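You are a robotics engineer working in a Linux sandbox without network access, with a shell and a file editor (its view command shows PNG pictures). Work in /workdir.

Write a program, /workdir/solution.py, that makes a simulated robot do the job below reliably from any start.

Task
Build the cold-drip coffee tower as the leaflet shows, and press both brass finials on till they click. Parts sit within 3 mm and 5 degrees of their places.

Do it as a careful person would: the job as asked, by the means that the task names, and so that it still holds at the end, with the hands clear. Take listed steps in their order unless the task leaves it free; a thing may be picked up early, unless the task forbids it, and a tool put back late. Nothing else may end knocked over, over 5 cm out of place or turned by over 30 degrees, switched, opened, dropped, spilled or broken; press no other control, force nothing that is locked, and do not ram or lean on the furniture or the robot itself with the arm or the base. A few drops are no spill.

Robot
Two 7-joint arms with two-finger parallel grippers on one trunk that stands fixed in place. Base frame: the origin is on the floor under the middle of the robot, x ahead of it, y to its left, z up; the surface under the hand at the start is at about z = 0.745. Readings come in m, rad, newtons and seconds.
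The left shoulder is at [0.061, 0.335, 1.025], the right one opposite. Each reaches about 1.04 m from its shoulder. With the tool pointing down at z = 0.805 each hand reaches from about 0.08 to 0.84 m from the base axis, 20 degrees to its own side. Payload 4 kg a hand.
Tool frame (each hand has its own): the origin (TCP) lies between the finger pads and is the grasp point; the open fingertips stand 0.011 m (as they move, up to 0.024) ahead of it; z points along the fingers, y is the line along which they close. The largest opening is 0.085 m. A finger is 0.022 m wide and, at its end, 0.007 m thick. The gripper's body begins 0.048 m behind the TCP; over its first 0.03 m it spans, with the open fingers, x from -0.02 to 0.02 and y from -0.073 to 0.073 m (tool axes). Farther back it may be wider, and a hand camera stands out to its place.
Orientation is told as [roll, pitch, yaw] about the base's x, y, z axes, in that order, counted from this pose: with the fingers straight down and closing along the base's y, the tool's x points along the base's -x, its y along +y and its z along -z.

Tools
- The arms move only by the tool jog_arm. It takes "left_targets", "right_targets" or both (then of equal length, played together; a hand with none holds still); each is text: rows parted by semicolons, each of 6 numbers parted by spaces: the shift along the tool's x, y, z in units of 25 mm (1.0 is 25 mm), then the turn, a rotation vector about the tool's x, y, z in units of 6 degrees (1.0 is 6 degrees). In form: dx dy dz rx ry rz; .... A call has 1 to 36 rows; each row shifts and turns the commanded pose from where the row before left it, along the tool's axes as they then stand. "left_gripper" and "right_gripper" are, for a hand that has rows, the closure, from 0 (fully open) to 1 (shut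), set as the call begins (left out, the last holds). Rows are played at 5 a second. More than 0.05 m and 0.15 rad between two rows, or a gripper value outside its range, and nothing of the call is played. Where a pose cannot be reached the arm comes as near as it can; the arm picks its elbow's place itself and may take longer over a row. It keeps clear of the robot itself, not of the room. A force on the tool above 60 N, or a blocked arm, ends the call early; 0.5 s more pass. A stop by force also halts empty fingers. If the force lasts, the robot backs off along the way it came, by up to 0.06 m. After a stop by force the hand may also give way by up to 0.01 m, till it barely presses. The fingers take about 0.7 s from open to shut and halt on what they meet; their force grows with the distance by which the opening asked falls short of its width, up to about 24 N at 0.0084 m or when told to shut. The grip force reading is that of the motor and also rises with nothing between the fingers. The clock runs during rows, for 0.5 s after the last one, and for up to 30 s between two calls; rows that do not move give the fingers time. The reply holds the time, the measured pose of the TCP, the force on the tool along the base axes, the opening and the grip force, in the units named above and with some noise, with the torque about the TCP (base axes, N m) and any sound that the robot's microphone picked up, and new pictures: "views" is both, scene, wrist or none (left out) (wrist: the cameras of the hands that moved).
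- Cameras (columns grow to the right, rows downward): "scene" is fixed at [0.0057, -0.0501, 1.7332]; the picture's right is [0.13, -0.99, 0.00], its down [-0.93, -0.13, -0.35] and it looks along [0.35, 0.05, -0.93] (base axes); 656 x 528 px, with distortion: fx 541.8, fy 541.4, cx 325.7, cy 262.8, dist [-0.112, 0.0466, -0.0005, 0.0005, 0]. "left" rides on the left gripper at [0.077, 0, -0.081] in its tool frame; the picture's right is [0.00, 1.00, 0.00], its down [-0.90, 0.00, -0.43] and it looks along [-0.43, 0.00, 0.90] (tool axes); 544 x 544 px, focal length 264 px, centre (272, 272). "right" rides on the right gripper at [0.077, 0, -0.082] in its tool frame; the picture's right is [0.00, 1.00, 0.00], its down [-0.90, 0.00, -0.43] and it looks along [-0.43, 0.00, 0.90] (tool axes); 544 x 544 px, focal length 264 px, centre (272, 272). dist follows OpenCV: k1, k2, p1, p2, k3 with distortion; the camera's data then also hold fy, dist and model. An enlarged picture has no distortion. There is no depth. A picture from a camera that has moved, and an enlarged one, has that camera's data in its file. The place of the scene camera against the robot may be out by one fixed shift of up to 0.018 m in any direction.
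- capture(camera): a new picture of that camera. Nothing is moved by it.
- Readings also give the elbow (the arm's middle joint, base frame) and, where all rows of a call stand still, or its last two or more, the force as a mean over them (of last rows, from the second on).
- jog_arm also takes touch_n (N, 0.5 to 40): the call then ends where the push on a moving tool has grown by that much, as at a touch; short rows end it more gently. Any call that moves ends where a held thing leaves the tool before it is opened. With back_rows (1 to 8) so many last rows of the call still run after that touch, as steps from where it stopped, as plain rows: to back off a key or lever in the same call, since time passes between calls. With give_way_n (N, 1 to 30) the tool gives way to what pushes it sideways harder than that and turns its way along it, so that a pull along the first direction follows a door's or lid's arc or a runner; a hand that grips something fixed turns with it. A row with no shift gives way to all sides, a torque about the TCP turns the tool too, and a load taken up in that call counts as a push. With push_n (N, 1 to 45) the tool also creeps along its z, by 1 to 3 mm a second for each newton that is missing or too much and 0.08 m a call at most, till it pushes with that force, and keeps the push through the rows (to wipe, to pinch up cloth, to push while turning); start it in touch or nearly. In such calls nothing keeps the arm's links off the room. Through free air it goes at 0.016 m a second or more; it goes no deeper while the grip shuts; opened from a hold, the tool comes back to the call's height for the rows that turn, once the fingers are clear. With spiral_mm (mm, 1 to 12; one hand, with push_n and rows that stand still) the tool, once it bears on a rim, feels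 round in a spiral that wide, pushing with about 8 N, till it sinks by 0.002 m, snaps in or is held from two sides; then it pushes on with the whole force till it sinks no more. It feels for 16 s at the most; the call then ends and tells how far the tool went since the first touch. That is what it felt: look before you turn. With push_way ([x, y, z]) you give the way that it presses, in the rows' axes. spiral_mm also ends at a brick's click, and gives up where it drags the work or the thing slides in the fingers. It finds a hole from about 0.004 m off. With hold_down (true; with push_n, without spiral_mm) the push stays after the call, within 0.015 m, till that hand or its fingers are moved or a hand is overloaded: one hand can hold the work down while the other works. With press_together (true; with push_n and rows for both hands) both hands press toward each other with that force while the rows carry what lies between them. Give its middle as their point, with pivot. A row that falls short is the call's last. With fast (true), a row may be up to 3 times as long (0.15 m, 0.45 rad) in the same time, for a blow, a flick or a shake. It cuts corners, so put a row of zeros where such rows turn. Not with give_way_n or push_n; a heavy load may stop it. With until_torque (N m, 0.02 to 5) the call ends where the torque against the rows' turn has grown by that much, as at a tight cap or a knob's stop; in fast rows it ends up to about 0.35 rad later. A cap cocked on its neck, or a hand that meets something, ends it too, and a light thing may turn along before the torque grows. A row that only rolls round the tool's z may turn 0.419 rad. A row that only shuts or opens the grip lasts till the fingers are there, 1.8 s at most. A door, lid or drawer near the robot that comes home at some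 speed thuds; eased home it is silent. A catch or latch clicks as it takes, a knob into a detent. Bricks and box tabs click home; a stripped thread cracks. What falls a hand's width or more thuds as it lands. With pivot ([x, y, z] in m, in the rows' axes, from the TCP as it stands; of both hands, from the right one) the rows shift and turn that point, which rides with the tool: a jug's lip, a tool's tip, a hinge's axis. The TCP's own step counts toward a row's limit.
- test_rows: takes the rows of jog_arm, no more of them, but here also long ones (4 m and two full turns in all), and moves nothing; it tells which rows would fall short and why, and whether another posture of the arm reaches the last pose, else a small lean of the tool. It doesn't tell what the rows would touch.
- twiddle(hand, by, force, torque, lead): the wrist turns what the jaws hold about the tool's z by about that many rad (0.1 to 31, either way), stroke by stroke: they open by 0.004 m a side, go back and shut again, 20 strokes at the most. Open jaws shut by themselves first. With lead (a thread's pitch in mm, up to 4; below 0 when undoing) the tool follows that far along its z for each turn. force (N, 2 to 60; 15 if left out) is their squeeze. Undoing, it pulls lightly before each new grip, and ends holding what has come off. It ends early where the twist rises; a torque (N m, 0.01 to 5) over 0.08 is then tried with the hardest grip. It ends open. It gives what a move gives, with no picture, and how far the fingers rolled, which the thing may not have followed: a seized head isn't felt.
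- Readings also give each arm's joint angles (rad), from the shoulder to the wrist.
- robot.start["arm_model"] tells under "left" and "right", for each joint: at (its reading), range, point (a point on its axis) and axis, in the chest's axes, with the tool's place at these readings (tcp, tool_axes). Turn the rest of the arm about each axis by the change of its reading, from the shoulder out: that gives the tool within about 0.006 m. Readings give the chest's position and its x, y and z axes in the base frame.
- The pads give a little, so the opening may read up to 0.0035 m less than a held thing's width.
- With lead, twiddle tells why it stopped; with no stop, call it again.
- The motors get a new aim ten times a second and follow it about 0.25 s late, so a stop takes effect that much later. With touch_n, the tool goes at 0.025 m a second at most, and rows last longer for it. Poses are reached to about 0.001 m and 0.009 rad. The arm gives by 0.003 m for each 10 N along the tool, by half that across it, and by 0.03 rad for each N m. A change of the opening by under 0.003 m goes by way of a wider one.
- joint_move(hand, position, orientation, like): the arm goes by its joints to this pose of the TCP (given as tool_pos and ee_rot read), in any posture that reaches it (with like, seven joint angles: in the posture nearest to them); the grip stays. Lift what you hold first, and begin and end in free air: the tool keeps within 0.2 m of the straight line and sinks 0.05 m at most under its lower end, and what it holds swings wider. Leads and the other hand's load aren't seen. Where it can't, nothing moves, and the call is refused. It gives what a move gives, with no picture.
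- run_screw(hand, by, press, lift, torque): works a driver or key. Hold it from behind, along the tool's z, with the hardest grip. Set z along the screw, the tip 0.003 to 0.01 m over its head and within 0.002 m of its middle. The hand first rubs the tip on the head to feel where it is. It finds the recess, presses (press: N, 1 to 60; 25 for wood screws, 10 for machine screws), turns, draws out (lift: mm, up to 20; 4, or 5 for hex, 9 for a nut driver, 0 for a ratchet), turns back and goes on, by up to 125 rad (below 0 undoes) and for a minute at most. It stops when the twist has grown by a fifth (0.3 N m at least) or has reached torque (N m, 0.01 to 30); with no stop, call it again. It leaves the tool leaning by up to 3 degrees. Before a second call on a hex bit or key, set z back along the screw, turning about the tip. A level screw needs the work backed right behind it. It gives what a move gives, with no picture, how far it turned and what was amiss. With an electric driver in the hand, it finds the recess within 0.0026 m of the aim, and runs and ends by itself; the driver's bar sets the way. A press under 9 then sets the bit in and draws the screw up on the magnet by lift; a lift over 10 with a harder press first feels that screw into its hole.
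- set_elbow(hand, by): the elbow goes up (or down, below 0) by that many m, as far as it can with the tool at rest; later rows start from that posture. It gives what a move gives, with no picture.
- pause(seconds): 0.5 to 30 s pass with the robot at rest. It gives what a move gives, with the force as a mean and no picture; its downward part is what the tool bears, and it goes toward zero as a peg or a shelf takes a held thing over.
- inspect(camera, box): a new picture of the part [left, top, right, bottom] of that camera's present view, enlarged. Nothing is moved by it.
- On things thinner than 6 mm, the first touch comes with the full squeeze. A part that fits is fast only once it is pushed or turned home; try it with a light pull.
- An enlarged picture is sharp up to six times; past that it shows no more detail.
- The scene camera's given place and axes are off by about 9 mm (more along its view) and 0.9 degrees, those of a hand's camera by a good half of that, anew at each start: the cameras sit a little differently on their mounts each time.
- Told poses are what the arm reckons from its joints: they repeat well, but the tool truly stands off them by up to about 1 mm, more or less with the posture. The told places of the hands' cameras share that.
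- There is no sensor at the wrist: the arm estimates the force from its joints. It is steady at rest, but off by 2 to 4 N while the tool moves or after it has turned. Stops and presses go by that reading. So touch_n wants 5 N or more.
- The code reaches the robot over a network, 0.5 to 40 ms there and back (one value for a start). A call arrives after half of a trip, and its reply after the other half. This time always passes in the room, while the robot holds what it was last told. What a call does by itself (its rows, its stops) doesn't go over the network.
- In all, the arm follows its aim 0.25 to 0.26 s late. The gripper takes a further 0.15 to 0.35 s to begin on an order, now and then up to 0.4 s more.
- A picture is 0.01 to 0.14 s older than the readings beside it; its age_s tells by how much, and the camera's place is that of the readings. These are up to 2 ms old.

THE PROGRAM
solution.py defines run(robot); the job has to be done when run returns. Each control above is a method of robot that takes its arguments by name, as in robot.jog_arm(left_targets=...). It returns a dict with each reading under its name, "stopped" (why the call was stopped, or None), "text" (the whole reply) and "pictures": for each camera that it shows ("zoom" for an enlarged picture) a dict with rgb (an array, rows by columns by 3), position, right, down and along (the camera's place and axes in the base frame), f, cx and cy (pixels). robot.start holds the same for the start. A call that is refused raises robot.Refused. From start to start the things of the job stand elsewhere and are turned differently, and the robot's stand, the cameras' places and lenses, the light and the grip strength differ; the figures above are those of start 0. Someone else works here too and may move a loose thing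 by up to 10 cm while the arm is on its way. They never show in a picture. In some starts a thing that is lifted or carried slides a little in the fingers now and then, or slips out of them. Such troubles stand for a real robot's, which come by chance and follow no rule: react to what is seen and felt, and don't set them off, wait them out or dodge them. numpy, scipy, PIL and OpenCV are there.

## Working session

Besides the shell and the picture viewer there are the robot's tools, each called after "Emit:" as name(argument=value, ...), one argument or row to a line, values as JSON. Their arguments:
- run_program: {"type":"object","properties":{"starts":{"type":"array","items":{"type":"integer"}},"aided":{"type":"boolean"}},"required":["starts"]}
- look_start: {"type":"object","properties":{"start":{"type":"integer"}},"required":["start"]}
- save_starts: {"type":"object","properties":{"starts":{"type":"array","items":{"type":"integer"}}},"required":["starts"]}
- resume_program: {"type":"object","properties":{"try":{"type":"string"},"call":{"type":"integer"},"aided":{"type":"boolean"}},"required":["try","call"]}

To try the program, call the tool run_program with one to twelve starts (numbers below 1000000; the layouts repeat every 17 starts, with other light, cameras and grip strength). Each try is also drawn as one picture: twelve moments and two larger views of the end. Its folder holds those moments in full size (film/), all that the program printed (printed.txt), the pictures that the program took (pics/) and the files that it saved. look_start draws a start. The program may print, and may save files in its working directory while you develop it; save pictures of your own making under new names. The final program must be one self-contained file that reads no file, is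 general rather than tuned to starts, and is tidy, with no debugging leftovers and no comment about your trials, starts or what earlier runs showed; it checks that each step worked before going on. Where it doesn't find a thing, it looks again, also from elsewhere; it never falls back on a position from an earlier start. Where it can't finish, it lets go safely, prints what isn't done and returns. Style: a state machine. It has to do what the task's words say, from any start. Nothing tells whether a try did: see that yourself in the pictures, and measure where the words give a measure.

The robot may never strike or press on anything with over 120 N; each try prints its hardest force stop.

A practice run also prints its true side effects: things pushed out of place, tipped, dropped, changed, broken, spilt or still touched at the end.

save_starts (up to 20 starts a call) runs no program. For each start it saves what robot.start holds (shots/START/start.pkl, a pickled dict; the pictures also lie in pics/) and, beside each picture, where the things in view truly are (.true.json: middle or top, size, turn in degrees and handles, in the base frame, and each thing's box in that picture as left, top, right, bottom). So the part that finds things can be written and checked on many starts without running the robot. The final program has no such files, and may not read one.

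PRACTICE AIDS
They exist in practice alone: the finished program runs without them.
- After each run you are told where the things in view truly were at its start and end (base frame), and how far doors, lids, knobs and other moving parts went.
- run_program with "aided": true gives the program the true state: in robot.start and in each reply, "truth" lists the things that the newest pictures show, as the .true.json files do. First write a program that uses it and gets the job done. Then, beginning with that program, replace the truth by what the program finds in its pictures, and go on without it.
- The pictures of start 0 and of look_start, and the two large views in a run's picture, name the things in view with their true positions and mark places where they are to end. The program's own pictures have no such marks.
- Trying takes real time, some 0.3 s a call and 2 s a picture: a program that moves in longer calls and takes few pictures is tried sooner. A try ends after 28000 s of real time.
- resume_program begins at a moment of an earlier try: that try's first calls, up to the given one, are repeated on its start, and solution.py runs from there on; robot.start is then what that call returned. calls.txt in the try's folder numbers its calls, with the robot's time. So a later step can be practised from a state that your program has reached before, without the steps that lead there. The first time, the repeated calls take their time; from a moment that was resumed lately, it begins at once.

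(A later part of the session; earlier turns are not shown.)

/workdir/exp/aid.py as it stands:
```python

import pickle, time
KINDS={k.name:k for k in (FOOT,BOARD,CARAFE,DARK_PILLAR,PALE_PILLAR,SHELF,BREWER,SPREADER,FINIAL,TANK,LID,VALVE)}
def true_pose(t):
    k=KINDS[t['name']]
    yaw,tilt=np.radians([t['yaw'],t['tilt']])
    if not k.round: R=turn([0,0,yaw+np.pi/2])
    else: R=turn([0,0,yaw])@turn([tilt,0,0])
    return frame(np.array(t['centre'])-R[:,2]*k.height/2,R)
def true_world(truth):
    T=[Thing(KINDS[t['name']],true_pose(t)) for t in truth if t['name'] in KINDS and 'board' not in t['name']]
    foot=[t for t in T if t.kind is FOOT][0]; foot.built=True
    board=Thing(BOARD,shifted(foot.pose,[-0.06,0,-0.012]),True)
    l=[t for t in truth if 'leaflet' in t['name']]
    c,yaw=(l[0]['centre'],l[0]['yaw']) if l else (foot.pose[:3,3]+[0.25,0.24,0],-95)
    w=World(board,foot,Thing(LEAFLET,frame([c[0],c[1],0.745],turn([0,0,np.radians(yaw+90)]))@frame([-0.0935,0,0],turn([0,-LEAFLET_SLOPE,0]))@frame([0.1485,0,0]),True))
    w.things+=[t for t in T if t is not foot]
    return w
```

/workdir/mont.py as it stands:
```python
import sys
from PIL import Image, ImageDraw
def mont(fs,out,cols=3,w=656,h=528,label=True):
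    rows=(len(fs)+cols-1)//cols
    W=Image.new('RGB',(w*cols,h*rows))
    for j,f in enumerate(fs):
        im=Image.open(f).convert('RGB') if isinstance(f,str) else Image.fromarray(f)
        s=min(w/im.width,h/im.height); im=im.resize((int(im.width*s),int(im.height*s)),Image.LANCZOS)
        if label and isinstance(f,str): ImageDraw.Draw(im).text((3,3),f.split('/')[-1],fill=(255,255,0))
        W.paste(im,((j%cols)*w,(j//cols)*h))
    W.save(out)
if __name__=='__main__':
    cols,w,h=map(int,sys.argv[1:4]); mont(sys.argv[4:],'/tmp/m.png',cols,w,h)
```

```bash
cd /workdir && cat src/i_hand.py src/j_job.py
```

```text
# ---------------------------------------------------------------- a hand and its camera

SIGHT = unit([-0.17, 0, 0.985])


class Hand(Pilot):
    """An arm that also looks: at the table, at the tower and at the part that it holds."""

    def __init__(self, arm, other):
        super().__init__(arm, other)
        self.lens = Lens()
        self.whole = View(arm.robot.start['pictures'][arm.name], self.lens, arm.pose, ())
        self.mount = inverse(arm.pose) @ self.whole.told

    def shoot(self, points=None):
        """A view of the part of the picture that holds the points, or of all of it."""
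        size = min(self.whole.free.shape)
        corners = np.array([[0, 0], [size, size]])
        if points is not None:
            corners = self.whole.pixels(place(inverse(self.arm.pose @ self.mount @ self.lens.seat), points)).clip(0, size)
        half = int(np.clip(np.ptp(corners, axis=0).max() / 2, size / 12, size / 2))
        column, row = ((corners.min(0) + corners.max(0)) / 2).clip(half, size - half).astype(int).tolist()
        reply = self.arm.robot.inspect(camera=self.arm.name, box=[column - half, row - half, column + half, row + half])
        return View(reply['pictures']['zoom'], self.lens, self.arm.pose, hand_covers(self.arm.opening, 0.003))

    def viewpoint(self, target, heading, lean, distance):
        axes = tool_axes(heading * DEG, lean * DEG)
        return frame(target - axes @ (self.mount[:3, 3] + distance * SIGHT), axes)

    def face(self, target, heading, lean, distance, subject=None):
        """Goes to where the camera sees the target from about this side (degrees); False if there is no such place.

        The hand stays over all loose parts, and prefers places from which nothing hides the subject.
        """
        wishes = sorted((abs(aside) / 60 + abs(slant - lean) / 15 + farther / 0.06, heading + aside, slant, distance + farther)
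                        for aside, slant, farther in itertools.product(range(-165, 181, 15), range(0, 81, 10), (0, 0.04, 0.09, 0.15)))
        costs = np.array([wish[0] for wish in wishes[:250]])
        poses = np.array([self.viewpoint(target, *wish[1:]) for wish in wishes[:250]])
        spheres, solids = self.spheres(), self.obstacles()
        centres = carried(poses, spheres)
        clear = ((centres[..., 2] - spheres[:, 3]).min(1) > self.world.ceiling() + 0.01) & (clearance(solids, centres, spheres[:, 3]) > 0.02)
        slack = self.slack_from_home(poses[clear][:, None], solids)
        order = np.argsort(costs[clear] + 2 * (1 - slack) + 99 * (slack < 0.1))[:min(30, (slack >= 0.1).sum())]
        poses, costs = poses[clear][order], (costs[clear] + 2 * (1 - slack))[order]
        if subject is not None:
            blockers, skin = self.world.opaque([subject]), place(subject.pose, subject.kind.skin[::3]) + UP * 0.001
            costs += [5 * blocked(blockers, skin, place(pose, self.mount[:3, 3])).mean() for pose in poses]
        return any(self.travel(pose) for pose in poses[np.argsort(costs)[:4]])

    def holds(self, kind):
        return -0.005 < self.arm.opening - WAISTS[kind].width / 1000 < 0.003

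    def gauge(self, berth, bearers, leeway):
        """Measures how the load sits in the fingers and how the arm stands to the bearers of the berth.

        Gives the tool's pose at which the load would lie in the berth. The load may have slid down,
        and by about the leeway to the side.
        """
        load, world, tool = self.load, self.world, self.arm.pose
        skin = load.kind.skin
        view = self.shoot(np.vstack([cube(point, 0.012) for pose in (tool @ self.hold, berth.pose) for point in place(pose, skin[::5])] +
                                    [cube(berth.pose[:3, 3], 0.035)]))
        closing = unit(tool[:3, 1] * (1, 1, 0))
        level = frame(tool[:3, 3], np.column_stack([np.cross(closing, UP), closing, UP]))
        blockers, tries = world.opaque([load]), []
        for drop in (0, 0.006, 0.013):
            def pose(values):
                return level @ nudge(values) @ inverse(level) @ tool @ self.hold
            values, support = fit(load.kind, [view], lambda values, _: inverse(view.pose) @ pose(values),
                                  (leeway, 0.001, 0.008, 0.008, 0.03, 0.01), (0.6 * leeway + 0.001, 0.0015, 0.001, 0.0005, 0.0003),
                                  blockers, (0, 0, -drop, 0, 0, 0))
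            tries.append((support - 2 * drop, pose(values)))
        support, load.pose = max(tries, key=lambda pair: pair[0])
        self.hold = inverse(tool) @ load.pose
        fixed = [world.foot, world.board] + world.parts(built=True)
        anchor(view, fixed, load.opaque())
        if bearers:
            anchor(view, bearers, world.opaque(bearers), (0.0012, 0.0008, 0.0005, 0.0003), (0.0006, 0.0006, 0.0004, 1e-4, 1e-4, 1e-4))
        return inverse(view.drift) @ aligned(load.kind, berth.pose, view.drift @ load.pose) @ inverse(self.hold)


# ---------------------------------------------------------------- the job

# Views of the table, round by round, for the left arm (the right one's mirror them):
# the target's place from the board's middle, then heading, lean and distance.
TABLE_VIEWS = [
    [(0.02, 0.42, 0, 0, 0.46), (0.05, 0.36, 0, 40, 0.46), (0.02, 0.22, 0, 10, 0.46), (0.05, 0.10, -30, 30, 0.46)],
    [(0.25, 0.45, 0, 20, 0.42), (0.22, 0.15, -60, 30, 0.42), (-0.08, 0.48, 45, 10, 0.36), (-0.08, 0.16, -90, 10, 0.36)],
    [(0.12, 0.52, -45, 0, 0.34), (0.14, 0.28, -90, 20, 0.34), (-0.1, 0.32, -60, 0, 0.34), (0.0, 0.06, -120, 20, 0.38)]]
FOOT_VIEWS = [(-30, 40, 0.33), (-105, 30, 0.31), (-120, 0, 0.29), (30, 10, 0.29)]
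# Where a part that does not go in is tried next: across and along the fingers' closing line.
FEELERS = [(0, 0), (0, 0), (0.0018, 0), (-0.0018, 0), (0, 0.0018), (0, -0.0018), (0.0035, 0), (-0.0035, 0)]
MOST_SETBACKS, MOST_ATTEMPTS = 14, 9


class Job:
    """The state machine. Each state is a method that gives the next state; a Setback leads to recover."""

    def __init__(self, robot):
        self.robot = robot
        left, right = Arm(robot, 'left'), Arm(robot, 'right')
        self.hands = [Hand(left, right), Hand(right, left)]
        self.world = self.transfer = self.step = self.bearers = self.seated = None
        self.done, self.barred, self.attempts = {}, set(), dict.fromkeys(STEPS, 0)
        self.unclicked, self.setbacks, self.verified = set(), 0, False

    def run(self):
        state = self.wake
        while state:
            try:
                state = state()
            except (Setback, self.robot.Refused) as trouble:
                print(f'Setback: {trouble}')
                self.setbacks += 1
                state = self.recover if self.setbacks <= MOST_SETBACKS else self.finish

    # ---- helpers

    def berth(self, step):
        return Berth(self.world.foot.pose @ frame((0, step.across / 1000, step.height / 1000)), step.depth / 1000)

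    def source(self, thing):
        """The berth from which a loose thing is taken; in the stand and in the tower it has a way to rise."""
        depths = [step.depth / 1000 for step in STEPS if step.kind is thing.kind and
                  (np.linalg.norm(thing.pose[:3, 3] - self.berth(step).pose[:3, 3]) < step.depth / 1000 + 0.01 or
                   (step.kind is VALVE and thing.pose[2, 2] > 0.9))]
        return Berth(thing.pose, max(depths, default=0.015))

    def fixtures(self):
        return [self.world.foot, self.world.board] + self.world.parts(built=True)

    def call_up(self, hand):
        """Clears the way for one hand by sending the other home."""
        for other in self.hands:
            if other is not hand:
                other.go_home()

    def tour(self, hand, stops, radius):
        """Views from each stop (target, heading, lean, distance) that the hand can get to."""
        self.call_up(hand)
        return [hand.shoot(cube(target, 0.001) if radius is None else ring(target[:2], radius, target[2], 0.05)[0])
                for target, heading, lean, distance in stops if hand.face(target, hand.arm.side * heading, lean, distance)]

    def table_views(self, turn_number):
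        views = []
        for hand in self.hands:
            stops = [(place(self.world.board.pose, (x, hand.arm.side * y, 0.015)), *wish) for x, y, *wish in TABLE_VIEWS[turn_number]]
            views += self.tour(hand, stops, 0.29)
        return views

    def tower_views(self):
        built, views = self.world.parts(built=True), []
        top = max(thing.pose[2, 3] + thing.kind.height for thing in built)
        target = np.array([*self.world.foot.pose[:2, 3], (top + self.world.foot.pose[2, 3]) / 2])
        for hand in self.hands:
            self.call_up(hand)
            for heading, lean in ((-25, 70), (-60, 50)):
                if hand.face(target, hand.arm.side * heading, lean, 0.4):
                    views.append(hand.shoot(np.vstack([place(thing.pose, thing.kind.skin) for thing in [self.world.foot, *built]])))
                    anchor(views[-1], self.fixtures())
        return views

    def bears(self, lower, upper):
        return upper.pose[2, 3] + upper.kind.height > lower.pose[2, 3] + lower.kind.height and overlap(upper, lower.solids()) > -0.002

    def unbuild(self, step, pose=None):
        """Marks a step as not done; its part counts as loose at the pose, or else as lost."""
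        thing = self.done.pop(step)
        thing.built = False
        if pose is None:
            self.world.things.remove(thing)
        else:
            thing.pose = pose

    def audit(self, views):
        """Undoes, from the top down, the steps whose parts are no longer in their places."""
        for step in reversed([step for step in STEPS if step in self.done]):
            thing = self.done[step]
            if not any(self.bears(thing, other) for other in self.world.parts(built=True) if other is not thing):
                share, pose = misfit(self.world, thing, views)
                if share > 1:
                    print(f'The {thing.kind.name} is not in its place.')
                    self.unbuild(step, pose if share < np.inf else None)

    def missing(self):
        kinds = [step.kind for step in STEPS]
        for thing in self.world.things[3:]:
            kinds.remove(thing.kind)
        return kinds

    def take_stock(self, views):
        """Checks the loose parts against the views and looks for those that are not accounted for."""
        world = self.world
        for thing in world.parts(built=False):
            if not stays(world, thing, views):
                world.things.remove(thing)
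        for kind, at in STOCK:
            thing = Thing(kind, world.board.pose @ frame(at))
            if kind in self.missing() and all(np.linalg.norm(thing.middle() - other.middle()) > 0.02 for other in world.things):
                if pinpoint(world, thing, best_views(thing.middle(), views, 5)).merit > 0.05:
                    world.things.append(thing)
        if self.missing():
            found = search(world, self.missing(), views, place(world.board.pose, grid((-0.18, 0.46), (-0.63, 0.63), TILE)))
            world.things += found
            for thing in found:
                polish(world, thing, views)
                rest(world, thing)

    # ---- states

    def wake(self):
        """Brings both arms to the home posture, over everything on the table."""
        for hand in self.hands:
            arm = hand.arm
            arm.move([shifted(arm.aim, UP * max(0.0, 1.12 - arm.aim[2, 3]))], rest=0)
            arm.unwind()
            arm.move([shifted(arm.home, 0.04 * min(self.setbacks, 3) * np.array([(-1) ** self.setbacks, -arm.side, 1]))])
        return self.orient

    def orient(self):
        """Finds the foot, the board and the leaflet, and learns how the cameras sit on their mounts."""
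        first = [hand.shoot() for hand in self.hands]
        world = find_fixtures(first)
        views, feet = [], []
        for hand in self.hands:
            hand.world = world
        for hand, view in zip(self.hands, first):
            stops = [(place(world.board.pose, (x, hand.arm.side * y, 0.015)), *wish) for x, y, *wish in TABLE_VIEWS[0]]
            own = [view] + self.tour(hand, stops, 0.29)
            calibrate(hand.lens, own, world)
            refit(world.leaflet, first + views + own, (), (0.03, 0.03, 0.001), (0.001, 0.001, 0.2), (0.02, 0.012, 0.008, 0.005, 0.003))
            close = self.tour(hand, [(world.foot.middle(), *wish) for wish in FOOT_VIEWS], 0.15)
            foot, support = calibrate(hand.lens, own + close, world)
            if support < 0.4 or len(close) < 2:
                raise Setback(f'the {hand.arm.name} camera does not show the foot clearly')
            views += own
            feet.append(foot)
        world.foot.pose = between(*feet, [0.5])[0]
        world.board.pose = frame((*world.board.pose[:2, 3], world.foot.pose[2, 3] - 0.012), world.foot.pose[:3, :3])
        refit(world.board, views, world.foot.opaque(), (0.01, 0.01, 0.0002), (1e-4, 1e-4, 0.03), (0.008, 0.005, 0.003, 0.002, 0.001))
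        self.world = world
        return functools.partial(self.survey, views)

    def survey(self, views=()):
        """Accounts for every part; while one is missing it looks again from other places."""
        for number in range(len(TABLE_VIEWS)):
            fresh = self.table_views(number) if number or not views else views
            for view in fresh:
                anchor(view, self.fixtures(), self.world.opaque(self.fixtures()))
            views = [*views, *fresh] if number else fresh
            self.take_stock(views)
            if not self.missing():
                return self.plan
        print('Not found: ' + ', '.join(kind.name for kind in self.missing()))
        return self.plan

    def plan(self):
        """Picks the next step of the leaflet, and a part, a hand and a grasp for it."""
        self.step = next((step for step in STEPS if step not in self.done), None)
        if self.step is None:
            return self.verify
        self.attempts[self.step] += 1
        things = [thing for thing in self.world.parts(built=False) if thing.kind is self.step.kind]
        if not things or self.attempts[self.step] > MOST_ATTEMPTS:
            return self.finish
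        goal = self.berth(self.step)
        things.sort(key=lambda thing: np.linalg.norm(thing.pose[:3, 3] - goal.pose[:3, 3]))
        if np.linalg.norm(things[0].pose[:3, 3] - goal.pose[:3, 3]) < 0.05:
            things = things[:1]
        self.transfer = cheapest_transfer(((Site(hand, thing, self.source(thing)), Site(hand, thing, goal))
                                           for thing in things for hand in self.hands), barred=self.barred)
        self.bearers = [thing for thing in self.fixtures() if self.bears(thing, Thing(self.step.kind, goal.pose))]
        for thing in things:
            if self.transfer is None:
                self.transfer, self.bearers = detour(self.hands, thing, self.source(thing), goal, self.barred), []
        if self.transfer is None:
            self.barred.clear()
            raise Setback(f'no grasp reaches the {self.step.kind.name}')
        return self.overlook

    def overlook(self):
        """Looks at the part and its neighbours from above before the hand goes down among them."""
        world, transfer = self.world, self.transfer
        hand, thing, ahead = transfer.hand, transfer.thing, transfer.take[:3, 2] + 0.01 * transfer.take[:3, 0]
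        self.call_up(hand)
        hand.arm.grip(WIDEST, 1)
        if not hand.face(thing.middle(), np.degrees(np.arctan2(ahead[1], ahead[0])), 20, 0.26, thing):
            return functools.partial(self.approach, [])
        wide = hand.shoot(ring(thing.middle()[:2], 0.24, thing.middle()[2], 0.05)[0])
        anchor(wide, self.fixtures(), world.opaque(self.fixtures()))
        for other in world.parts(built=False):
            if other is not thing and np.linalg.norm(other.middle() - thing.middle()) < 0.3 and not stays(world, other, [wide]):
                if not stays(world, other, [hand.shoot(cube(other.middle(), other.kind.extent + 0.01))]):
                    raise Setback(f'the {other.kind.name} is no longer where it was')
        close = hand.shoot(cube(thing.middle(), thing.kind.extent + 0.012))
        close.drift = wide.drift
        return functools.partial(self.approach, [close]) if self.confirm([close]) else self.plan

    def confirm(self, views):
        """Finds the part in the views; True if the planned grasp still suits it."""
        transfer = self.transfer
        thing = transfer.thing
        if identify(self.world, thing, views) < -0.03:
            self.world.things.remove(thing)
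            raise Setback(f'the {thing.kind.name} is no longer where it was')
        pinpoint(self.world, thing, views[-1:])
        thing.pose = aligned(thing.kind, thing.pose, transfer.source.pose)
        shift, angle = offset(thing.kind, thing.pose, transfer.source.pose)
        return np.linalg.norm(shift[:2]) < 0.005 and abs(shift[2]) < 0.002 and angle < 6 * DEG

    def approach(self, views):
        """Brings the open hand just short of the part and looks once more."""
        transfer = self.transfer
        hand, thing = transfer.hand, transfer.thing
        hand.arm.grip(gape(thing.kind), 1)
        lifted = shifted(transfer.take, UP * (transfer.source.depth + HOVER))
        if not hand.travel(standoff(transfer.take), [transfer.take, lifted]):
            self.barred.add((hand, thing, transfer.grasp.attitude))
            return self.plan
        return self.take if self.confirm([*views, hand.shoot(cube(thing.middle(), thing.kind.extent + 0.01))]) else self.plan

    def take(self):
        """Grips the part and lifts it free."""
        transfer = self.transfer
        hand, thing, arm = transfer.hand, transfer.thing, transfer.hand.arm
        take = thing.pose @ inverse(transfer.source.pose) @ transfer.take
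        arrived = arm.move([standoff(take), take], step=0.012, touch_n=12) and arm.grip(0, 5)
        if not arrived or not hand.holds(thing.kind):
            self.barred.add((hand, thing, transfer.grasp.attitude))
            arm.grip(gape(thing.kind))
            arm.move([standoff(arm.aim)], step=0.012)
            raise Setback(f'the fingers did not close on the {thing.kind.name}')
        hand.load, hand.hold = thing, inverse(arm.pose) @ thing.pose
        transfer.source, transfer.take = Berth(thing.pose, transfer.source.depth), take
        if not arm.move([shifted(take, UP * (transfer.source.depth + HOVER))], step=0.012) or not hand.holds(thing.kind):
            raise Setback(f'the {thing.kind.name} slipped out of the fingers')
        return self.carry

    def carry(self):
        """Carries the part to a place over its berth; if there is no way, it is put back."""
        transfer = self.transfer
        hand = transfer.hand
        if not hand.travel(shifted(transfer.leave, UP * (transfer.goal.depth + HOVER)), [transfer.leave]):
            if transfer.goal is transfer.source:
                raise Setback(f'no way leads on with the {transfer.thing.kind.name}')
            return self.put_back
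        return self.seat

    def put_back(self):
        transfer = self.transfer
        self.barred.add((transfer.hand, transfer.thing, transfer.grasp.attitude))
        transfer.goal, transfer.leave, self.bearers = transfer.source, transfer.take, []
        return self.carry

    def seat(self):
        """Lowers the part into its berth by sight and touch; where it catches, it is lifted and tried a little aside."""
        transfer = self.transfer
        hand, arm, goal, kind = transfer.hand, transfer.hand.arm, transfer.goal, transfer.thing.kind
        turned = angle_between(transfer.source.pose[:3, 2], UP) > 0.1 or angle_between(goal.pose[:3, 2], UP) > 0.1
        ready, clicks = UP * (goal.depth + 0.004), arm.clicks
        self.expect_load()
        seated = hand.gauge(goal, self.bearers, 0.005 if turned else 0.002)
        for across, along in FEELERS:
            arm.move([shifted(seated, ready)], step=0.008, swing=0.04, touch_n=8)
            self.expect_load()
            lag = arm.aim[:3, 3] - arm.pose[:3, 3]
            seated = hand.gauge(goal, self.bearers, 0.002)
            closing = unit(seated[:3, 1] * (1, 1, 0))
            aim = shifted(seated, lag + along * closing + across * np.cross(closing, UP))
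            arm.move([shifted(aim, ready)], rest=1)
            arm.move([shifted(aim, -UP * 0.008)], step=0.002 if kind is VALVE else 0.001, rest=0, touch_n=6)
            self.expect_load()
            self.seated = seated
            left = arm.pose[2, 3] - seated[2, 3]
            if left < max(0.003, min(0.008, goal.depth - 0.005)) or not self.bearers:
                return functools.partial(self.press, clicks) if kind is FINIAL and self.bearers else self.release
            arm.move([shifted(arm.aim, UP * max(0.003, ready[2] - left))], step=0.004, rest=0)
        return self.put_back

    def expect_load(self):
        hand, kind = self.transfer.hand, self.transfer.thing.kind
        if not hand.holds(kind):
            raise Setback(f'the {kind.name} slipped out of the fingers')

    def press(self, clicks):
        """Presses the finial on until it clicks."""
        arm = self.transfer.hand.arm
        for force in (12, 16, 20):
            if arm.clicks == clicks:
                arm.play([arm.aim] * 6, push_n=force, push_way=(-arm.aim[2, :3]).tolist())
        if arm.clicks == clicks:
            self.unclicked.add(self.step)
        else:
            self.unclicked.discard(self.step)
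        arm.play([arm.aim] * 2)
        return self.release

    def release(self):
        """Opens the fingers and draws the hand back."""
        transfer = self.transfer
        hand, thing = transfer.hand, transfer.thing
        hand.arm.grip(gape(thing.kind))
        hand.load, thing.pose = None, transfer.goal.pose
        hand.arm.move([standoff(hand.arm.aim)], step=0.012)
        if not self.bearers:
            return self.plan
        thing.built, self.done[self.step] = True, thing
        return self.check

    def check(self):
        """Looks whether the part that was just left sits in its place; in doubt, also from the sides."""
        world, hand, thing = self.world, self.transfer.hand, self.transfer.thing
        view = hand.shoot(cube(thing.middle(), thing.kind.extent + 0.03))
        anchor(view, [other for other in self.fixtures() if other is not thing], thing.opaque())
        if misfit(world, thing, [view])[0] > 1:
            self.audit(self.tower_views())
        elif self.step in self.unclicked:
            self.unbuild(self.step, thing.pose)
        return self.survey if self.missing() else self.plan

    def verify(self):
        """Looks the finished tower over from both sides."""
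        self.audit(self.tower_views())
        self.verified = len(self.done) == len(STEPS)
        return self.finish if self.verified else self.survey

    def recover(self):
        """Empties the hands, takes them out of the way and finds out how things stand now."""
        if self.world is None:
            return self.wake
        for hand in self.hands:
            if hand.load is not None and hand.holds(hand.load.kind) and self.transfer.goal is not self.transfer.source:
                return self.put_back
            self.empty(hand)
        for hand in self.hands:
            hand.go_home()
        if self.done:
            self.audit(self.tower_views())
        return self.survey

    def empty(self, hand):
        """Opens the hand; a part that it still holds is first lowered until it rests."""
        thing, arm = hand.load, hand.arm
        if thing is not None:
            if arm.opening > 0.003:
                arm.move([shifted(arm.aim, UP * (TABLE_HEIGHT - arm.aim[2, 3]))], step=0.003, touch_n=6)
            arm.grip(gape(thing.kind))
            arm.move([shifted(arm.aim, UP * 0.03 - 0.03 * arm.aim[:3, 2])], step=0.01, touch_n=12)
            self.world.things.remove(thing)
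            hand.load = None

    def finish(self):
        """Lets go, takes the hands clear and tells how the job stands."""
        for hand in self.hands if self.world else ():
            try:
                self.empty(hand)
                hand.go_home()
            except (Setback, self.robot.Refused) as trouble:
                print(f'The {hand.arm.name} hand did not get home: {trouble}')
        undone = [step.kind.name for step in STEPS if step not in self.done]
        if undone:
            print('Not done: ' + ', '.join(undone))
        else:
            print('The tower is built and both finials clicked.' if self.verified else 'The tower is built, but not checked.')
        return None


def run(robot):
    Job(robot).run()
```

```bash
cd /workdir && cat exp/hooks.py exp/dev.py build.sh
```

```text
# ======== dev hooks
import pickle, time, traceback, builtins
_log = open('log.txt', 'w', buffering=1)
_S = dict(t=0.0, truth={}, shots=[], job=None, n=0)
np.set_printoptions(precision=1, suppress=True, linewidth=200)
KINDS = {k.name: k for k in (FOOT, BOARD, LEAFLET, CARAFE, DARK_PILLAR, PALE_PILLAR, SHELF, BREWER, SPREADER, FINIAL, TANK, LID, VALVE)}
def L(*a): builtins.print('%5.0f' % _S['t'], *a, file=_log)
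def print(*a): builtins.print('%.0f' % _S['t'], *a); L('>>>', *a)
class _Proxy:
    def __init__(s, r): s._r = r; s.start = r.start; s.Refused = r.Refused
    def __getattr__(s, n):
        f = getattr(s._r, n)
        def g(**k):
            r = f(**k); _S['t'] = r.get('time_s', _S['t']); _S['n'] += 1; _S['last'] = r
            if n == 'inspect': _S['truth'] = r.get('truth') or []
            if r.get('stopped') and 'touch' not in str(r['stopped']): L('   STOP', n, r['stopped'][:150])
            for l in r['text'].split('\n'):
                if l.startswith('heard'): L('   ', l)
            return r
        return g
def _terr(kind, pose):
    c = [t for t in _S['truth'] if t['name'] == kind.name]
    if not c: return ''
    m = place(pose, kind.middle); t = min(c, key=lambda t: np.linalg.norm(t['centre'] - m))
    return 'err %s tilt %.0f/%.0f' % ((m - t['centre']) * 1000, np.degrees(np.arccos(np.clip(pose[2, 2], -1, 1))), t['tilt'])
def _wrap(cls, name, after):
    f = getattr(cls, name) if cls else globals()[name]
    @functools.wraps(f)
    def g(*a, **k):
        t0 = time.process_time(); r = f(*a, **k); after(r, time.process_time() - t0, *a, **k); return r
    setattr(cls, name, g) if cls else globals().__setitem__(name, g)
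def _state(name):
    f = getattr(Job, name)
    def g(self, *a):
        _S['job'] = self; _S['state'] = name
        if name not in ('overlook', 'approach', 'take', 'carry', 'seat', 'release', 'check', 'plan'): L(name.upper(), 'call', _S['n'])
        return f(self, *a)
    setattr(Job, name, g)
for _n in 'wake orient survey plan overlook approach take carry put_back seat press release check verify recover finish'.split(): _state(_n)
def _shot(view, dt, hand, points=None):
    p = dict(_S['last']['pictures']['zoom']); p['rgb'] = cv2.imencode('.png', p['rgb'])[1]
    w = hand.world
    view.number = len(_S['shots'])
    _S['shots'].append(dict(pic=p, hand=hand.arm.name, tool=hand.arm.pose, joints=hand.arm.joints, opening=hand.arm.opening, state=_S['state'], t=_S['t'], truth=_S['truth'],
        seat=hand.lens.seat, tint=hand.lens.tint, hold=hand.hold, load=w.things.index(hand.load) if hand.load else None,
        things=[(t.kind.name, t.pose, t.built) for t in w.things] if w else None,
        target=w.things.index(_S['job'].transfer.thing) if w and _S['job'].transfer and _S['job'].transfer.thing in w.things else None,
        goal=(_S['job'].transfer.goal.pose, _S['job'].transfer.goal.depth) if _S['job'].transfer else None))
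_wrap(Hand, 'shoot', _shot)
def _desc(t): return '%d/%d' % (np.degrees(np.arctan2(t[1, 2] + 1e-3 * t[1, 0], t[0, 2] + 1e-3 * t[0, 0])), np.degrees(np.arccos(np.clip(-t[2, 2], -1, 1))))
def _plan(r, dt, job):
    t = job.transfer
    if t and job.step: L('PLAN', STEPS.index(job.step), t.thing.kind.name, t.thing.middle().round(3).tolist(), t.hand.arm.name, t.grasp.attitude, 'cost %.1f' % t.cost, _desc(t.take), _desc(t.leave), 'bearers', len(job.bearers), 'cpu %.0f' % dt, 'call', _S['n'])
_wrap(Job, 'plan', _plan)
_wrap(None, 'calibrate', lambda r, dt, *a: L('  calibrate %.2f' % r[1], r[0][:3, 3] * 1000))
_wrap(None, 'identify', lambda r, dt, w, t, v: L('  identify #%d %.2f' % (v[-1].number, r), 'tilt %.0f' % np.degrees(np.arccos(np.clip(t.pose[2, 2], -1, 1)))))
_wrap(Job, 'confirm', lambda r, dt, j, v: L('  confirm', r, offset(j.transfer.thing.kind, j.transfer.thing.pose, j.transfer.source.pose)[0] * 1000, _terr(j.transfer.thing.kind, j.transfer.thing.pose)))
def _pin(r, dt, w, t, v):
    if _S['state'] in ('overlook', 'survey') and r.exposure > 0.45 and r.merit < 0.05: L('    weak', t.kind.name, [x.number for x in v], '%.2f %.2f %.2f' % (r.edges, r.colours, r.exposure))
_wrap(None, 'pinpoint', _pin)
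_wrap(None, 'misfit', lambda r, dt, w, t, v: L('  misfit', t.kind.name, [x.number for x in v], '%.2f' % r[0], offset(t.kind, r[1], t.pose)[0] * 1000, '%.1f' % np.degrees(offset(t.kind, r[1], t.pose)[1]), _terr(t.kind, t.pose)))
_wrap(None, 'search', lambda r, dt, w, k, v, t: L('  search cpu %.0f' % dt, len(v), [x.name for x in k], [(x.kind.name, x.middle().round(3).tolist(), round(np.degrees(np.arccos(np.clip(x.pose[2, 2], -1, 1))))) for x in r]))
_wrap(Hand, 'face', lambda r, dt, h, *a: r or L('  no viewpoint', h.arm.name, a[:4]))
_wrap(Pilot, 'escape', lambda r, dt, h: L('  escape', h.arm.name))
_g = Hand.gauge
def _gauge(h, berth, *a):
    before = h.arm.pose @ h.hold; r = _g(h, berth, *a); s, ang = offset(h.load.kind, h.load.pose, before)
    L('  gauge #%d slid' % (len(_S['shots']) - 1), s * 1000, '%.1f deg' % np.degrees(ang), 'drift', (place(berth.pose, h.load.kind.middle) - place(r @ h.hold, h.load.kind.middle)) * 1000, 'to go', (r[:3, 3] - h.arm.pose[:3, 3]) * 1000, _terr(h.load.kind, h.load.pose))
    _S['seated'] = r; return r
Hand.gauge = _gauge
_m = Arm.move
def _move(a, w, **k):
    r = _m(a, w, **k)
    if k.get('touch_n') == 6 and 'seated' in _S: L('  down', (a.pose[:3, 3] - _S['seated'][:3, 3]) * 1000, 'F', a.force, 'open %.1f' % (a.opening * 1000), '' if not r else 'NO TOUCH')
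    elif not r: L('  move stopped', a.stopped[:100], a.force)
    return r
Arm.move = _move
def run(robot):
    try: Job(_Proxy(robot)).run()
    except Exception: L(traceback.format_exc()); raise
    finally:
        pickle.dump(_S['shots'], open('shots.pkl', 'wb')); L('END calls', _S['n'], 'shots', len(_S['shots']), 'cpu %.0f' % time.process_time())
import glob,sys,pickle,time
sys.path.insert(0,'/workdir')
for _f in sorted(glob.glob('/workdir/src/*.py'))+['/workdir/exp/aid.py']: exec(compile(open(_f).read(),_f,'exec'))
from mont import mont
np.set_printoptions(precision=2,suppress=True,linewidth=200)
def load(p):
    d=pickle.load(open(p,'rb')); d['lens']={'left':Lens(),'right':Lens()}
    for m in d['meta']:
        m['pic']['rgb']=cv2.imdecode(m['pic']['rgb'],1)
        m['view']=View(m['pic'],d['lens'][m['hand']],m['tool'],hand_covers(m['opening'],0.005)); m['view'].rgb=m['pic']['rgb']
    d['world']=true_world(d['truth'])
    return d
def overlay(view,items,up=1,gain=1.4,spacing=0.002,crop=None):
    im=cv2.resize(np.clip(view.rgb*gain,0,255).astype('u1'),None,fx=up,fy=up,interpolation=cv2.INTER_CUBIC)
    for kind,pose in items:
        _,px,_=view.edges(kind,inverse(view.pose)@pose,spacing,[])
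        for u,v in px: cv2.circle(im,(int(((u+.5)*up-.5)*16),int(((v+.5)*up-.5)*16)),12,(255,0,255),-1,cv2.LINE_AA,4)
    return im
#!/bin/bash
# usage: build.sh [extra files]  -> solution.py
cat src/*.py "$@" > solution.py
```

Emit:
run_program(
  starts=[17],
  aided=true,
)

```text
start 17: the program ran to its end; ended at 1104 s after 835 calls; force stops 0; side effects: none; picture: runs/012_start17/film.png
truly, at the start (base frame, m): carafe middle [0.507, 0.274, 0.807], turned 99.0 degrees; long dark pillar middle [0.49, 0.195, 0.832], turned -90.0 degrees; short pale pillar middle [0.49, -0.185, 0.82], turned -90.0 degrees; tower shelf middle [0.285, 0.1, 0.774], turned -90.0 degrees; long dark pillar middle [0.49, 0.135, 0.832], turned -90.0 degrees; short pale pillar middle [0.49, -0.245, 0.82], turned -90.0 degrees; tower shelf middle [0.285, -0.15, 0.774], turned -90.0 degrees; short brew cylinder middle [0.365, 0.334, 0.782], turned -126.0 degrees; drip spreader middle [0.371, 0.22, 0.77], turned -117.0 degrees; tall water tank middle [0.559, -0.095, 0.804], turned -85.0 degrees; tank lid middle [0.436, -0.343, 0.766], turned -31.0 degrees; drip valve rod middle [0.285, -0.315, 0.816], turned -90.0 degrees; brass finial middle [0.551, -0.257, 0.757], turned -1.0 degrees; brass finial middle [0.567, -0.297, 0.757], turned 166.0 degrees; slate foot middle [0.445, -0.025, 0.775], turned -90.0 degrees; beige parts board middle [0.385, -0.025, 0.8], turned -90.0 degrees
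truly, at the end (base frame, m): carafe middle [0.446, -0.024, 0.827], turned -140.0 degrees; long dark pillar middle [0.445, -0.1, 0.852], turned -102.0 degrees; short pale pillar middle [0.49, -0.185, 0.82], turned -90.0 degrees; tower shelf middle [0.517, -0.042, 0.775], turned -99.0 degrees; long dark pillar middle [0.445, 0.05, 0.852], turned 151.0 degrees; short pale pillar middle [0.49, -0.245, 0.82], turned -90.0 degrees; tower shelf middle [0.285, -0.15, 0.774], turned -90.0 degrees; short brew cylinder middle [0.365, 0.334, 0.782], turned -126.0 degrees; drip spreader middle [0.371, 0.22, 0.77], turned -117.0 degrees; tall water tank middle [0.643, -0.136, 0.775], turned -117.0 degrees; tank lid middle [0.436, -0.343, 0.766], turned -31.0 degrees; drip valve rod middle [0.285, -0.315, 0.816], turned -90.0 degrees; brass finial middle [0.551, -0.257, 0.757], turned -1.0 degrees; brass finial middle [0.567, -0.297, 0.757], turned 166.0 degrees; drip tower leaflet middle [0.715, 0.208, 0.878], turned -79.0 degrees
431 Setback: the tall water tank is no longer where it was
509 Setback: no grasp reaches the tower shelf
608 Setback: no grasp reaches the tower shelf
690 Setback: no grasp reaches the tower shelf
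769 Setback: no grasp reaches the tower shelf
851 Setback: no grasp reaches the tower shelf
933 Setback: no grasp reaches the tower shelf
1016 Setback: no grasp reaches the tower shelf
1104 Not done: tower shelf, short brew cylinder, drip spreader, short pale pillar, short pale pillar, tower shelf, brass finial, brass finial, tall water tank, tank lid, drip valve rod
```

```bash
cd /workdir && head -120 runs/012_start17/log.txt | cut -c1-230; tail -2 runs/012_start17/log.txt
```

```text
    0 WAKE call 0
   21 ORIENT call 6
   42   escape left
   53   calibrate 0.65 [446.4 -24.6 755.7]
   72   calibrate 0.66 [445.9 -24.3 756.1]
   89   calibrate 0.72 [446.  -19.9 758.8]
  107   calibrate 0.57 [446.  -21.4 758.7]
  107 SURVEY call 76
  107   search cpu 33 10 ['carafe', 'short brew cylinder', 'drip spreader', 'brass finial', 'brass finial', 'tall water tank', 'tank lid'] [('carafe', [0.508, 0.276, 0.81], 0), ('short brew cylinder', [0.366, 0.337, 0.783], 1), ('
  107 PLAN 0 carafe [0.508, 0.276, 0.807] left (45, True) cost 4.2 -104/44 14/45 bearers 1 cpu 2 call 76
  150   identify #19 0.10 tilt 1
  150   confirm True [ 0.1 -0.7  0. ] err [1.  1.7 0.4] tilt 0/0
  154   identify #20 0.10 tilt 0
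  154   confirm True [-0.2 -1.  -0. ] err [0.6 1.4 0.4] tilt 0/0
  179   gauge #21 slid [ 1.8 -0.6 -2.2] 1.2 deg drift [1.  1.8 1.1] to go [ -2.5  -2.  -28.1] err [ 0.3 -0.7 -2.2] tilt 1/0
  181   gauge #22 slid [-0.2  0.3  1.8] 0.5 deg drift [0.8 1.7 1.6] to go [  0.1  -0.7 -11.5] err [ 0.1 -0.8 -0.1] tilt 0/1
  185    STOP jog_arm stopped in row 12 (left hand): the force on the tool changed by as much as was asked; the commanded pose now lies on the row's line, as far along as t
  185   down [ 0.4 -0.2  0.9] F [-0.7 -0.1  1.2] open 58.4 
  188   misfit carafe [23] 0.32 [-0.2  0.4  1. ] 1.2 err [0.9 1.2 0.9] tilt 0/0
  188 PLAN 1 long dark pillar [0.491, 0.137, 0.832] right (45, True) cost 3.3 104/44 -15/45 bearers 1 cpu 3 call 111
  206   identify #25 0.35 tilt 0
  206   confirm True [-1.2  1.7 -0.1] err [0.3 3.3 0.4] tilt 0/0
  210   identify #26 0.14 tilt 0
  210   confirm True [-3.5  1.3 -0.1] err [-2.   3.   0.4] tilt 0/0
  223   gauge #27 slid [-1.6  2.3 -0.3] 0.2 deg drift [0.8 0.1 0.1] to go [  0.5  -2.  -40. ] err [ 0.8  1.2 -1.2] tilt 0/0
  225   gauge #28 slid [-0.   1.3  3.2] 0.4 deg drift [ 0.4 -0.2  0.2] to go [  0.   -1.4 -23.7] err [1.3 2.7 2.4] tilt 1/0
  231    STOP jog_arm stopped in row 23 (right hand): the force on the tool changed by as much as was asked; the commanded pose now lies on the row's line, as far along as 
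  231   down [0.4 0.4 2.2] F [-0.4  0.4  0.3] open 23.6 
  235   misfit long dark pillar [29] 0.17 [0.2 0.  0.5] 0.2 err [1.  2.2 0.9] tilt 0/0
  235 PLAN 2 long dark pillar [0.49, 0.199, 0.832] right (45, True) cost 3.7 104/44 89/44 bearers 1 cpu 3 call 140
  255   escape right
  269   identify #31 0.38 tilt 0
  269   confirm True [ 0.1 -0.7  0. ] err [0.5 3.4 0.4] tilt 0/0
  273   identify #32 0.20 tilt 0
  273   confirm True [-2.5 -0.8  0.1] err [-2.2  3.3  0.4] tilt 0/0
  286   gauge #33 slid [-0.6 -0.6 11.6] 0.7 deg drift [ 0.8 -0.1 -0.7] to go [  0.4  -0.2 -52.3] err [-0.3  2.4 10.9] tilt 1/0
  289   gauge #34 slid [-0.6  0.4  5. ] 0.6 deg drift [ 1.  -0.4 -0.6] to go [  0.7  -0.4 -25.1] err [-0.8  2.9 15.5] tilt 1/0
  292    STOP jog_arm stopped in row 9 (right hand): the force on the tool changed by as much as was asked; the commanded pose now lies on the row's line, as far along as t
  292   down [ 0.1  0.1 15.1] F [-1.2 -1.9 -0.3] open 23.6 
  294   gauge #35 slid [-0.4  0.6  1.4] 0.3 deg drift [ 1.3 -0.3 -0.6] to go [ -0.1  -0.9 -21.1] err [-1.3  3.4 17.7] tilt 0/0
  298    STOP jog_arm stopped in row 7 (right hand): the force on the tool changed by as much as was asked; the commanded pose now lies on the row's line, as far along as t
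  298   down [-0.4  0.4 16.4] F [ 0.6 -0.9  1. ] open 23.6 
  299   gauge #36 slid [-0.2  0.   1.1] 0.2 deg drift [ 1.2 -0.3 -0.7] to go [  0.1  -0.4 -20.7] err [-1.4  2.9 18.4] tilt 0/0
  302    STOP jog_arm stopped in row 5 (right hand): the force on the tool changed by as much as was asked; the commanded pose now lies on the row's line, as far along as t
  302   down [-0.1 -1.6 17.9] F [-0.4  2.5  0.3] open 23.2 
  304   gauge #37 slid [ 0.3 -0.6  4.8] 0.1 deg drift [ 1.  -0.2 -0.8] to go [ -0.3   1.2 -24.9] err [-0.8  3.2 23.5] tilt 1/1
  307    STOP jog_arm stopped in row 4 (right hand): the force on the tool changed by as much as was asked; the commanded pose now lies on the row's line, as far along as t
  307   down [-0.4  0.5 22.1] F [-1.3 -0.4  0.6] open 23.2 
  308   gauge #38 slid [-0.   1.  -3.7] 0.2 deg drift [ 1.1 -0.2 -0.9] to go [  0.2  -1.3 -18.2] err [-1.4  3.7 20.1] tilt 0/0
  311    STOP jog_arm stopped in row 3 (right hand): the force on the tool changed by as much as was asked; the commanded pose now lies on the row's line, as far along as t
  311   down [ 0.1  1.4 18.3] F [-2.9 -0.5  0.6] open 23.2 
  313   gauge #39 slid [-0.   0.2 -0.2] 0.1 deg drift [ 1.2 -0.5 -0.6] to go [ -0.3  -0.6 -20.5] err [-1.   3.2 19. ] tilt 0/0
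  316    STOP jog_arm stopped in row 6 (right hand): the force on the tool changed by as much as was asked; the commanded pose now lies on the row's line, as far along as t
  316   down [-0.2 -0.3 18.4] F [-1.3  1.9  1.2] open 23.2 
  317   gauge #40 slid [-0.2 -0.1  1.2] 0.8 deg drift [ 1.1 -0.1 -0.6] to go [  0.9  -0.5 -21.2] err [-1.   3.8 20.8] tilt 1/1
  320    STOP jog_arm stopped in row 5 (right hand): the force on the tool changed by as much as was asked; the commanded pose now lies on the row's line, as far along as t
  320   down [-1.  -3.4 20.1] F [-2.6  1.4 -0.2] open 23.2 
  322   gauge #41 slid [1.  1.4 6.2] 0.8 deg drift [ 1.1 -0.4 -0.7] to go [ -0.5   2.1 -27.4] err [-0.6  4.6 26.8] tilt 2/3
  325    STOP jog_arm stopped in row 4 (right hand): the force on the tool changed by as much as was asked; the commanded pose now lies on the row's line, as far along as t
  325   down [ 0.7  3.8 24.5] F [-1.9  0.9  1.8] open 23.2 
  325 PUT_BACK call 199
  330   gauge #42 slid [ -0.7  -0.7 -10.4] 1.3 deg drift [ 1.4  0.1 -0.8] to go [ -1.6  -2.  -56.7] err [-3.   5.3 15.9] tilt 1/2
  333   gauge #43 slid [  0.1  -2.9 -11.9] 0.9 deg drift [ 1.7  0.3 -1.2] to go [ 0.1  1.  -6.5] err [-2.8  2.   3.1] tilt 0/1
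  339    STOP jog_arm stopped in row 22 (right hand): the force on the tool changed by as much as was asked; the commanded pose now lies on the row's line, as far along as 
  339   down [ 0.6 -1.4  2.4] F [ 1.7 -0.4  1.6] open 23.2 
  343 PLAN 2 long dark pillar [0.488, 0.198, 0.832] left (30, True) cost 3.7 -74/30 -90/30 bearers 1 cpu 2 call 208
  360   identify #45 0.40 tilt 0
  360   confirm True [ 3.  -2.5 -0. ] err [0.8 1.8 0.4] tilt 0/0
  364   identify #46 0.22 tilt 0
  364   confirm True [ 2.  -3.5 -0. ] err [-0.2  0.8  0.4] tilt 0/0
  377   gauge #47 slid [0.1 0.6 1. ] 0.2 deg drift [0.2 0.9 0.1] to go [ -1.6  -1.3 -42.1] err [0.3 1.3 1. ] tilt 0/0
  379   gauge #48 slid [ 0.2 -0.6  0.3] 0.1 deg drift [-0.3  1.2  0. ] to go [ -0.5  -0.3 -19.9] err [-0.2  0.5  0.8] tilt 0/0
  386    STOP jog_arm stopped in row 25 (left hand): the force on the tool changed by as much as was asked; the commanded pose now lies on the row's line, as far along as t
  386   down [-1.  -0.8  0.7] F [ 1.7 -0.8  0.2] open 23.6 
  390   misfit long dark pillar [49] 0.26 [-0.2 -0.7 -0.9] 0.2 err [0.9 2.2 0.9] tilt 0/0
  390 PLAN 3 tower shelf [0.285, 0.103, 0.774] right (15, True) cost 1.8 90/14 89/14 bearers 0 cpu 1 call 238
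  404   identify #51 0.28 tilt 0
  404   confirm True [0.1 0.2 0. ] err [ 0.   2.8 -0.1] tilt 0/0
  407   identify #52 0.12 tilt 0
  407   confirm True [-1.7  0.5  0.2] err [-1.7  3.1  0. ] tilt 0/0
  419   gauge #53 slid [-2.   0.3  2.8] 1.0 deg drift [ 1.1 -0.8  0.8] to go [  1.    0.8 -55.5] err [-2.2  3.1  3.1] tilt 1/0
  421   gauge #54 slid [-0.1 -0.2  0.2] 0.2 deg drift [ 1.1 -0.8  0.4] to go [ -0.4  -0.  -29.9] err [-2.8  3.   3.9] tilt 0/0
  424    STOP jog_arm stopped in row 7 (right hand): the force on the tool changed by as much as was asked; the commanded pose now lies on the row's line, as far along as t
  424   down [ 0.5  0.5 29.1] F [-0.5 -0.6 -0.4] open 56.0 
  428 PLAN 3 tower shelf [0.446, -0.023, 0.907] right (15, True) cost 1.8 89/14 89/14 bearers 0 cpu 0 call 265
  431     weak tall water tank [55] 0.16 0.98 0.98
  431     weak tall water tank [56] 0.12 0.98 0.99
  431 >>> Setback: the tall water tank is no longer where it was
  431 RECOVER call 270
  470   misfit long dark pillar [57, 58, 59, 60] 0.29 [-0.1 -0.4  0.9] 0.2 err [0.9 2.2 0.9] tilt 0/0
  470   misfit long dark pillar [57, 58, 59, 60] 0.30 [-0.3  0.2  0.9] 0.1 err [1.  2.2 0.9] tilt 0/0
  470   misfit carafe [57, 58, 59, 60] 0.50 [0.2 1.  0.1] 2.0 err [-0.1  1.2  0.9] tilt 0/0
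  470 SURVEY call 302
  509     weak tower shelf [68, 64] 0.26 0.43 0.75
  509     weak tall water tank [68, 64, 67] 0.12 0.76 0.89
  509     weak tower shelf [64, 68, 62, 61, 63] 0.10 0.03 0.79
  509   search cpu 18 8 ['tower shelf', 'tall water tank'] [('tower shelf', [0.284, -0.148, 0.769], 4), ('tall water tank', [0.644, -0.135, 0.777], 89)]
  509 >>> Setback: no grasp reaches the tower shelf
  509 RECOVER call 340
  569   misfit long dark pillar [69, 70, 71, 72] 0.19 [ 0.  -0.3  0.6] 0.2 err [0.9 2.2 0.9] tilt 0/0
  569   misfit long dark pillar [69, 70, 71, 72] 0.26 [-0.3  0.1  0.8] 0.1 err [1.  2.2 0.9] tilt 0/0
  569   misfit carafe [69, 70, 71, 72] 0.26 [0.3 0.7 0.8] 0.9 err [-0.1  1.2  0.9] tilt 0/0
  569 SURVEY call 373
  608 >>> Setback: no grasp reaches the tower shelf
  608 RECOVER call 410
  650   misfit long dark pillar [81, 82, 83, 84] 0.18 [ 0.  -0.3  0.5] 0.2 err [0.9 2.2 0.9] tilt 0/0
  650   misfit long dark pillar [81, 82, 83, 84] 0.25 [-0.3  0.1  0.8] 0.1 err [1.  2.2 0.9] tilt 0/0
  650   misfit carafe [81, 82, 83, 84] 0.26 [0.3 0.7 0.8] 0.9 err [-0.1  1.2  0.9] tilt 0/0
  650 SURVEY call 443
  690 >>> Setback: no grasp reaches the tower shelf
  690 RECOVER call 480
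  731   misfit long dark pillar [93, 94, 95, 96] 0.19 [ 0.  -0.3  0.6] 0.2 err [0.9 2.2 0.9] tilt 0/0
  731   misfit long dark pillar [93, 94, 95, 96] 0.27 [-0.3  0.1  0.8] 0.1 err [1.  2.2 0.9] tilt 0/0
  731   misfit carafe [93, 94, 95, 96] 0.27 [0.3 0.7 0.8] 0.9 err [-0.1  1.2  0.9] tilt 0/0
  731 SURVEY call 513
  769 >>> Setback: no grasp reaches the tower shelf
  769 RECOVER call 550
  811   misfit long dark pillar [105, 106, 107, 108] 0.19 [ 0.  -0.3  0.6] 0.2 err [0.9 2.2 0.9] tilt 0/0
  811   misfit long dark pillar [105, 106, 107, 108] 0.27 [-0.3  0.1  0.8] 0.1 err [1.  2.2 0.9] tilt 0/0
  811   misfit carafe [105, 106, 107, 108] 0.26 [0.3 0.7 0.8] 0.8 err [-0.1  1.2  0.9] tilt 0/0
 1104 >>> Not done: tower shelf, short brew cylinder, drip spreader, short pale pillar, short pale pillar, tower shelf, brass finial, brass finial, tall water tank, tank lid, drip valve rod
 1104 END calls 835 shots 153 cpu 182
```

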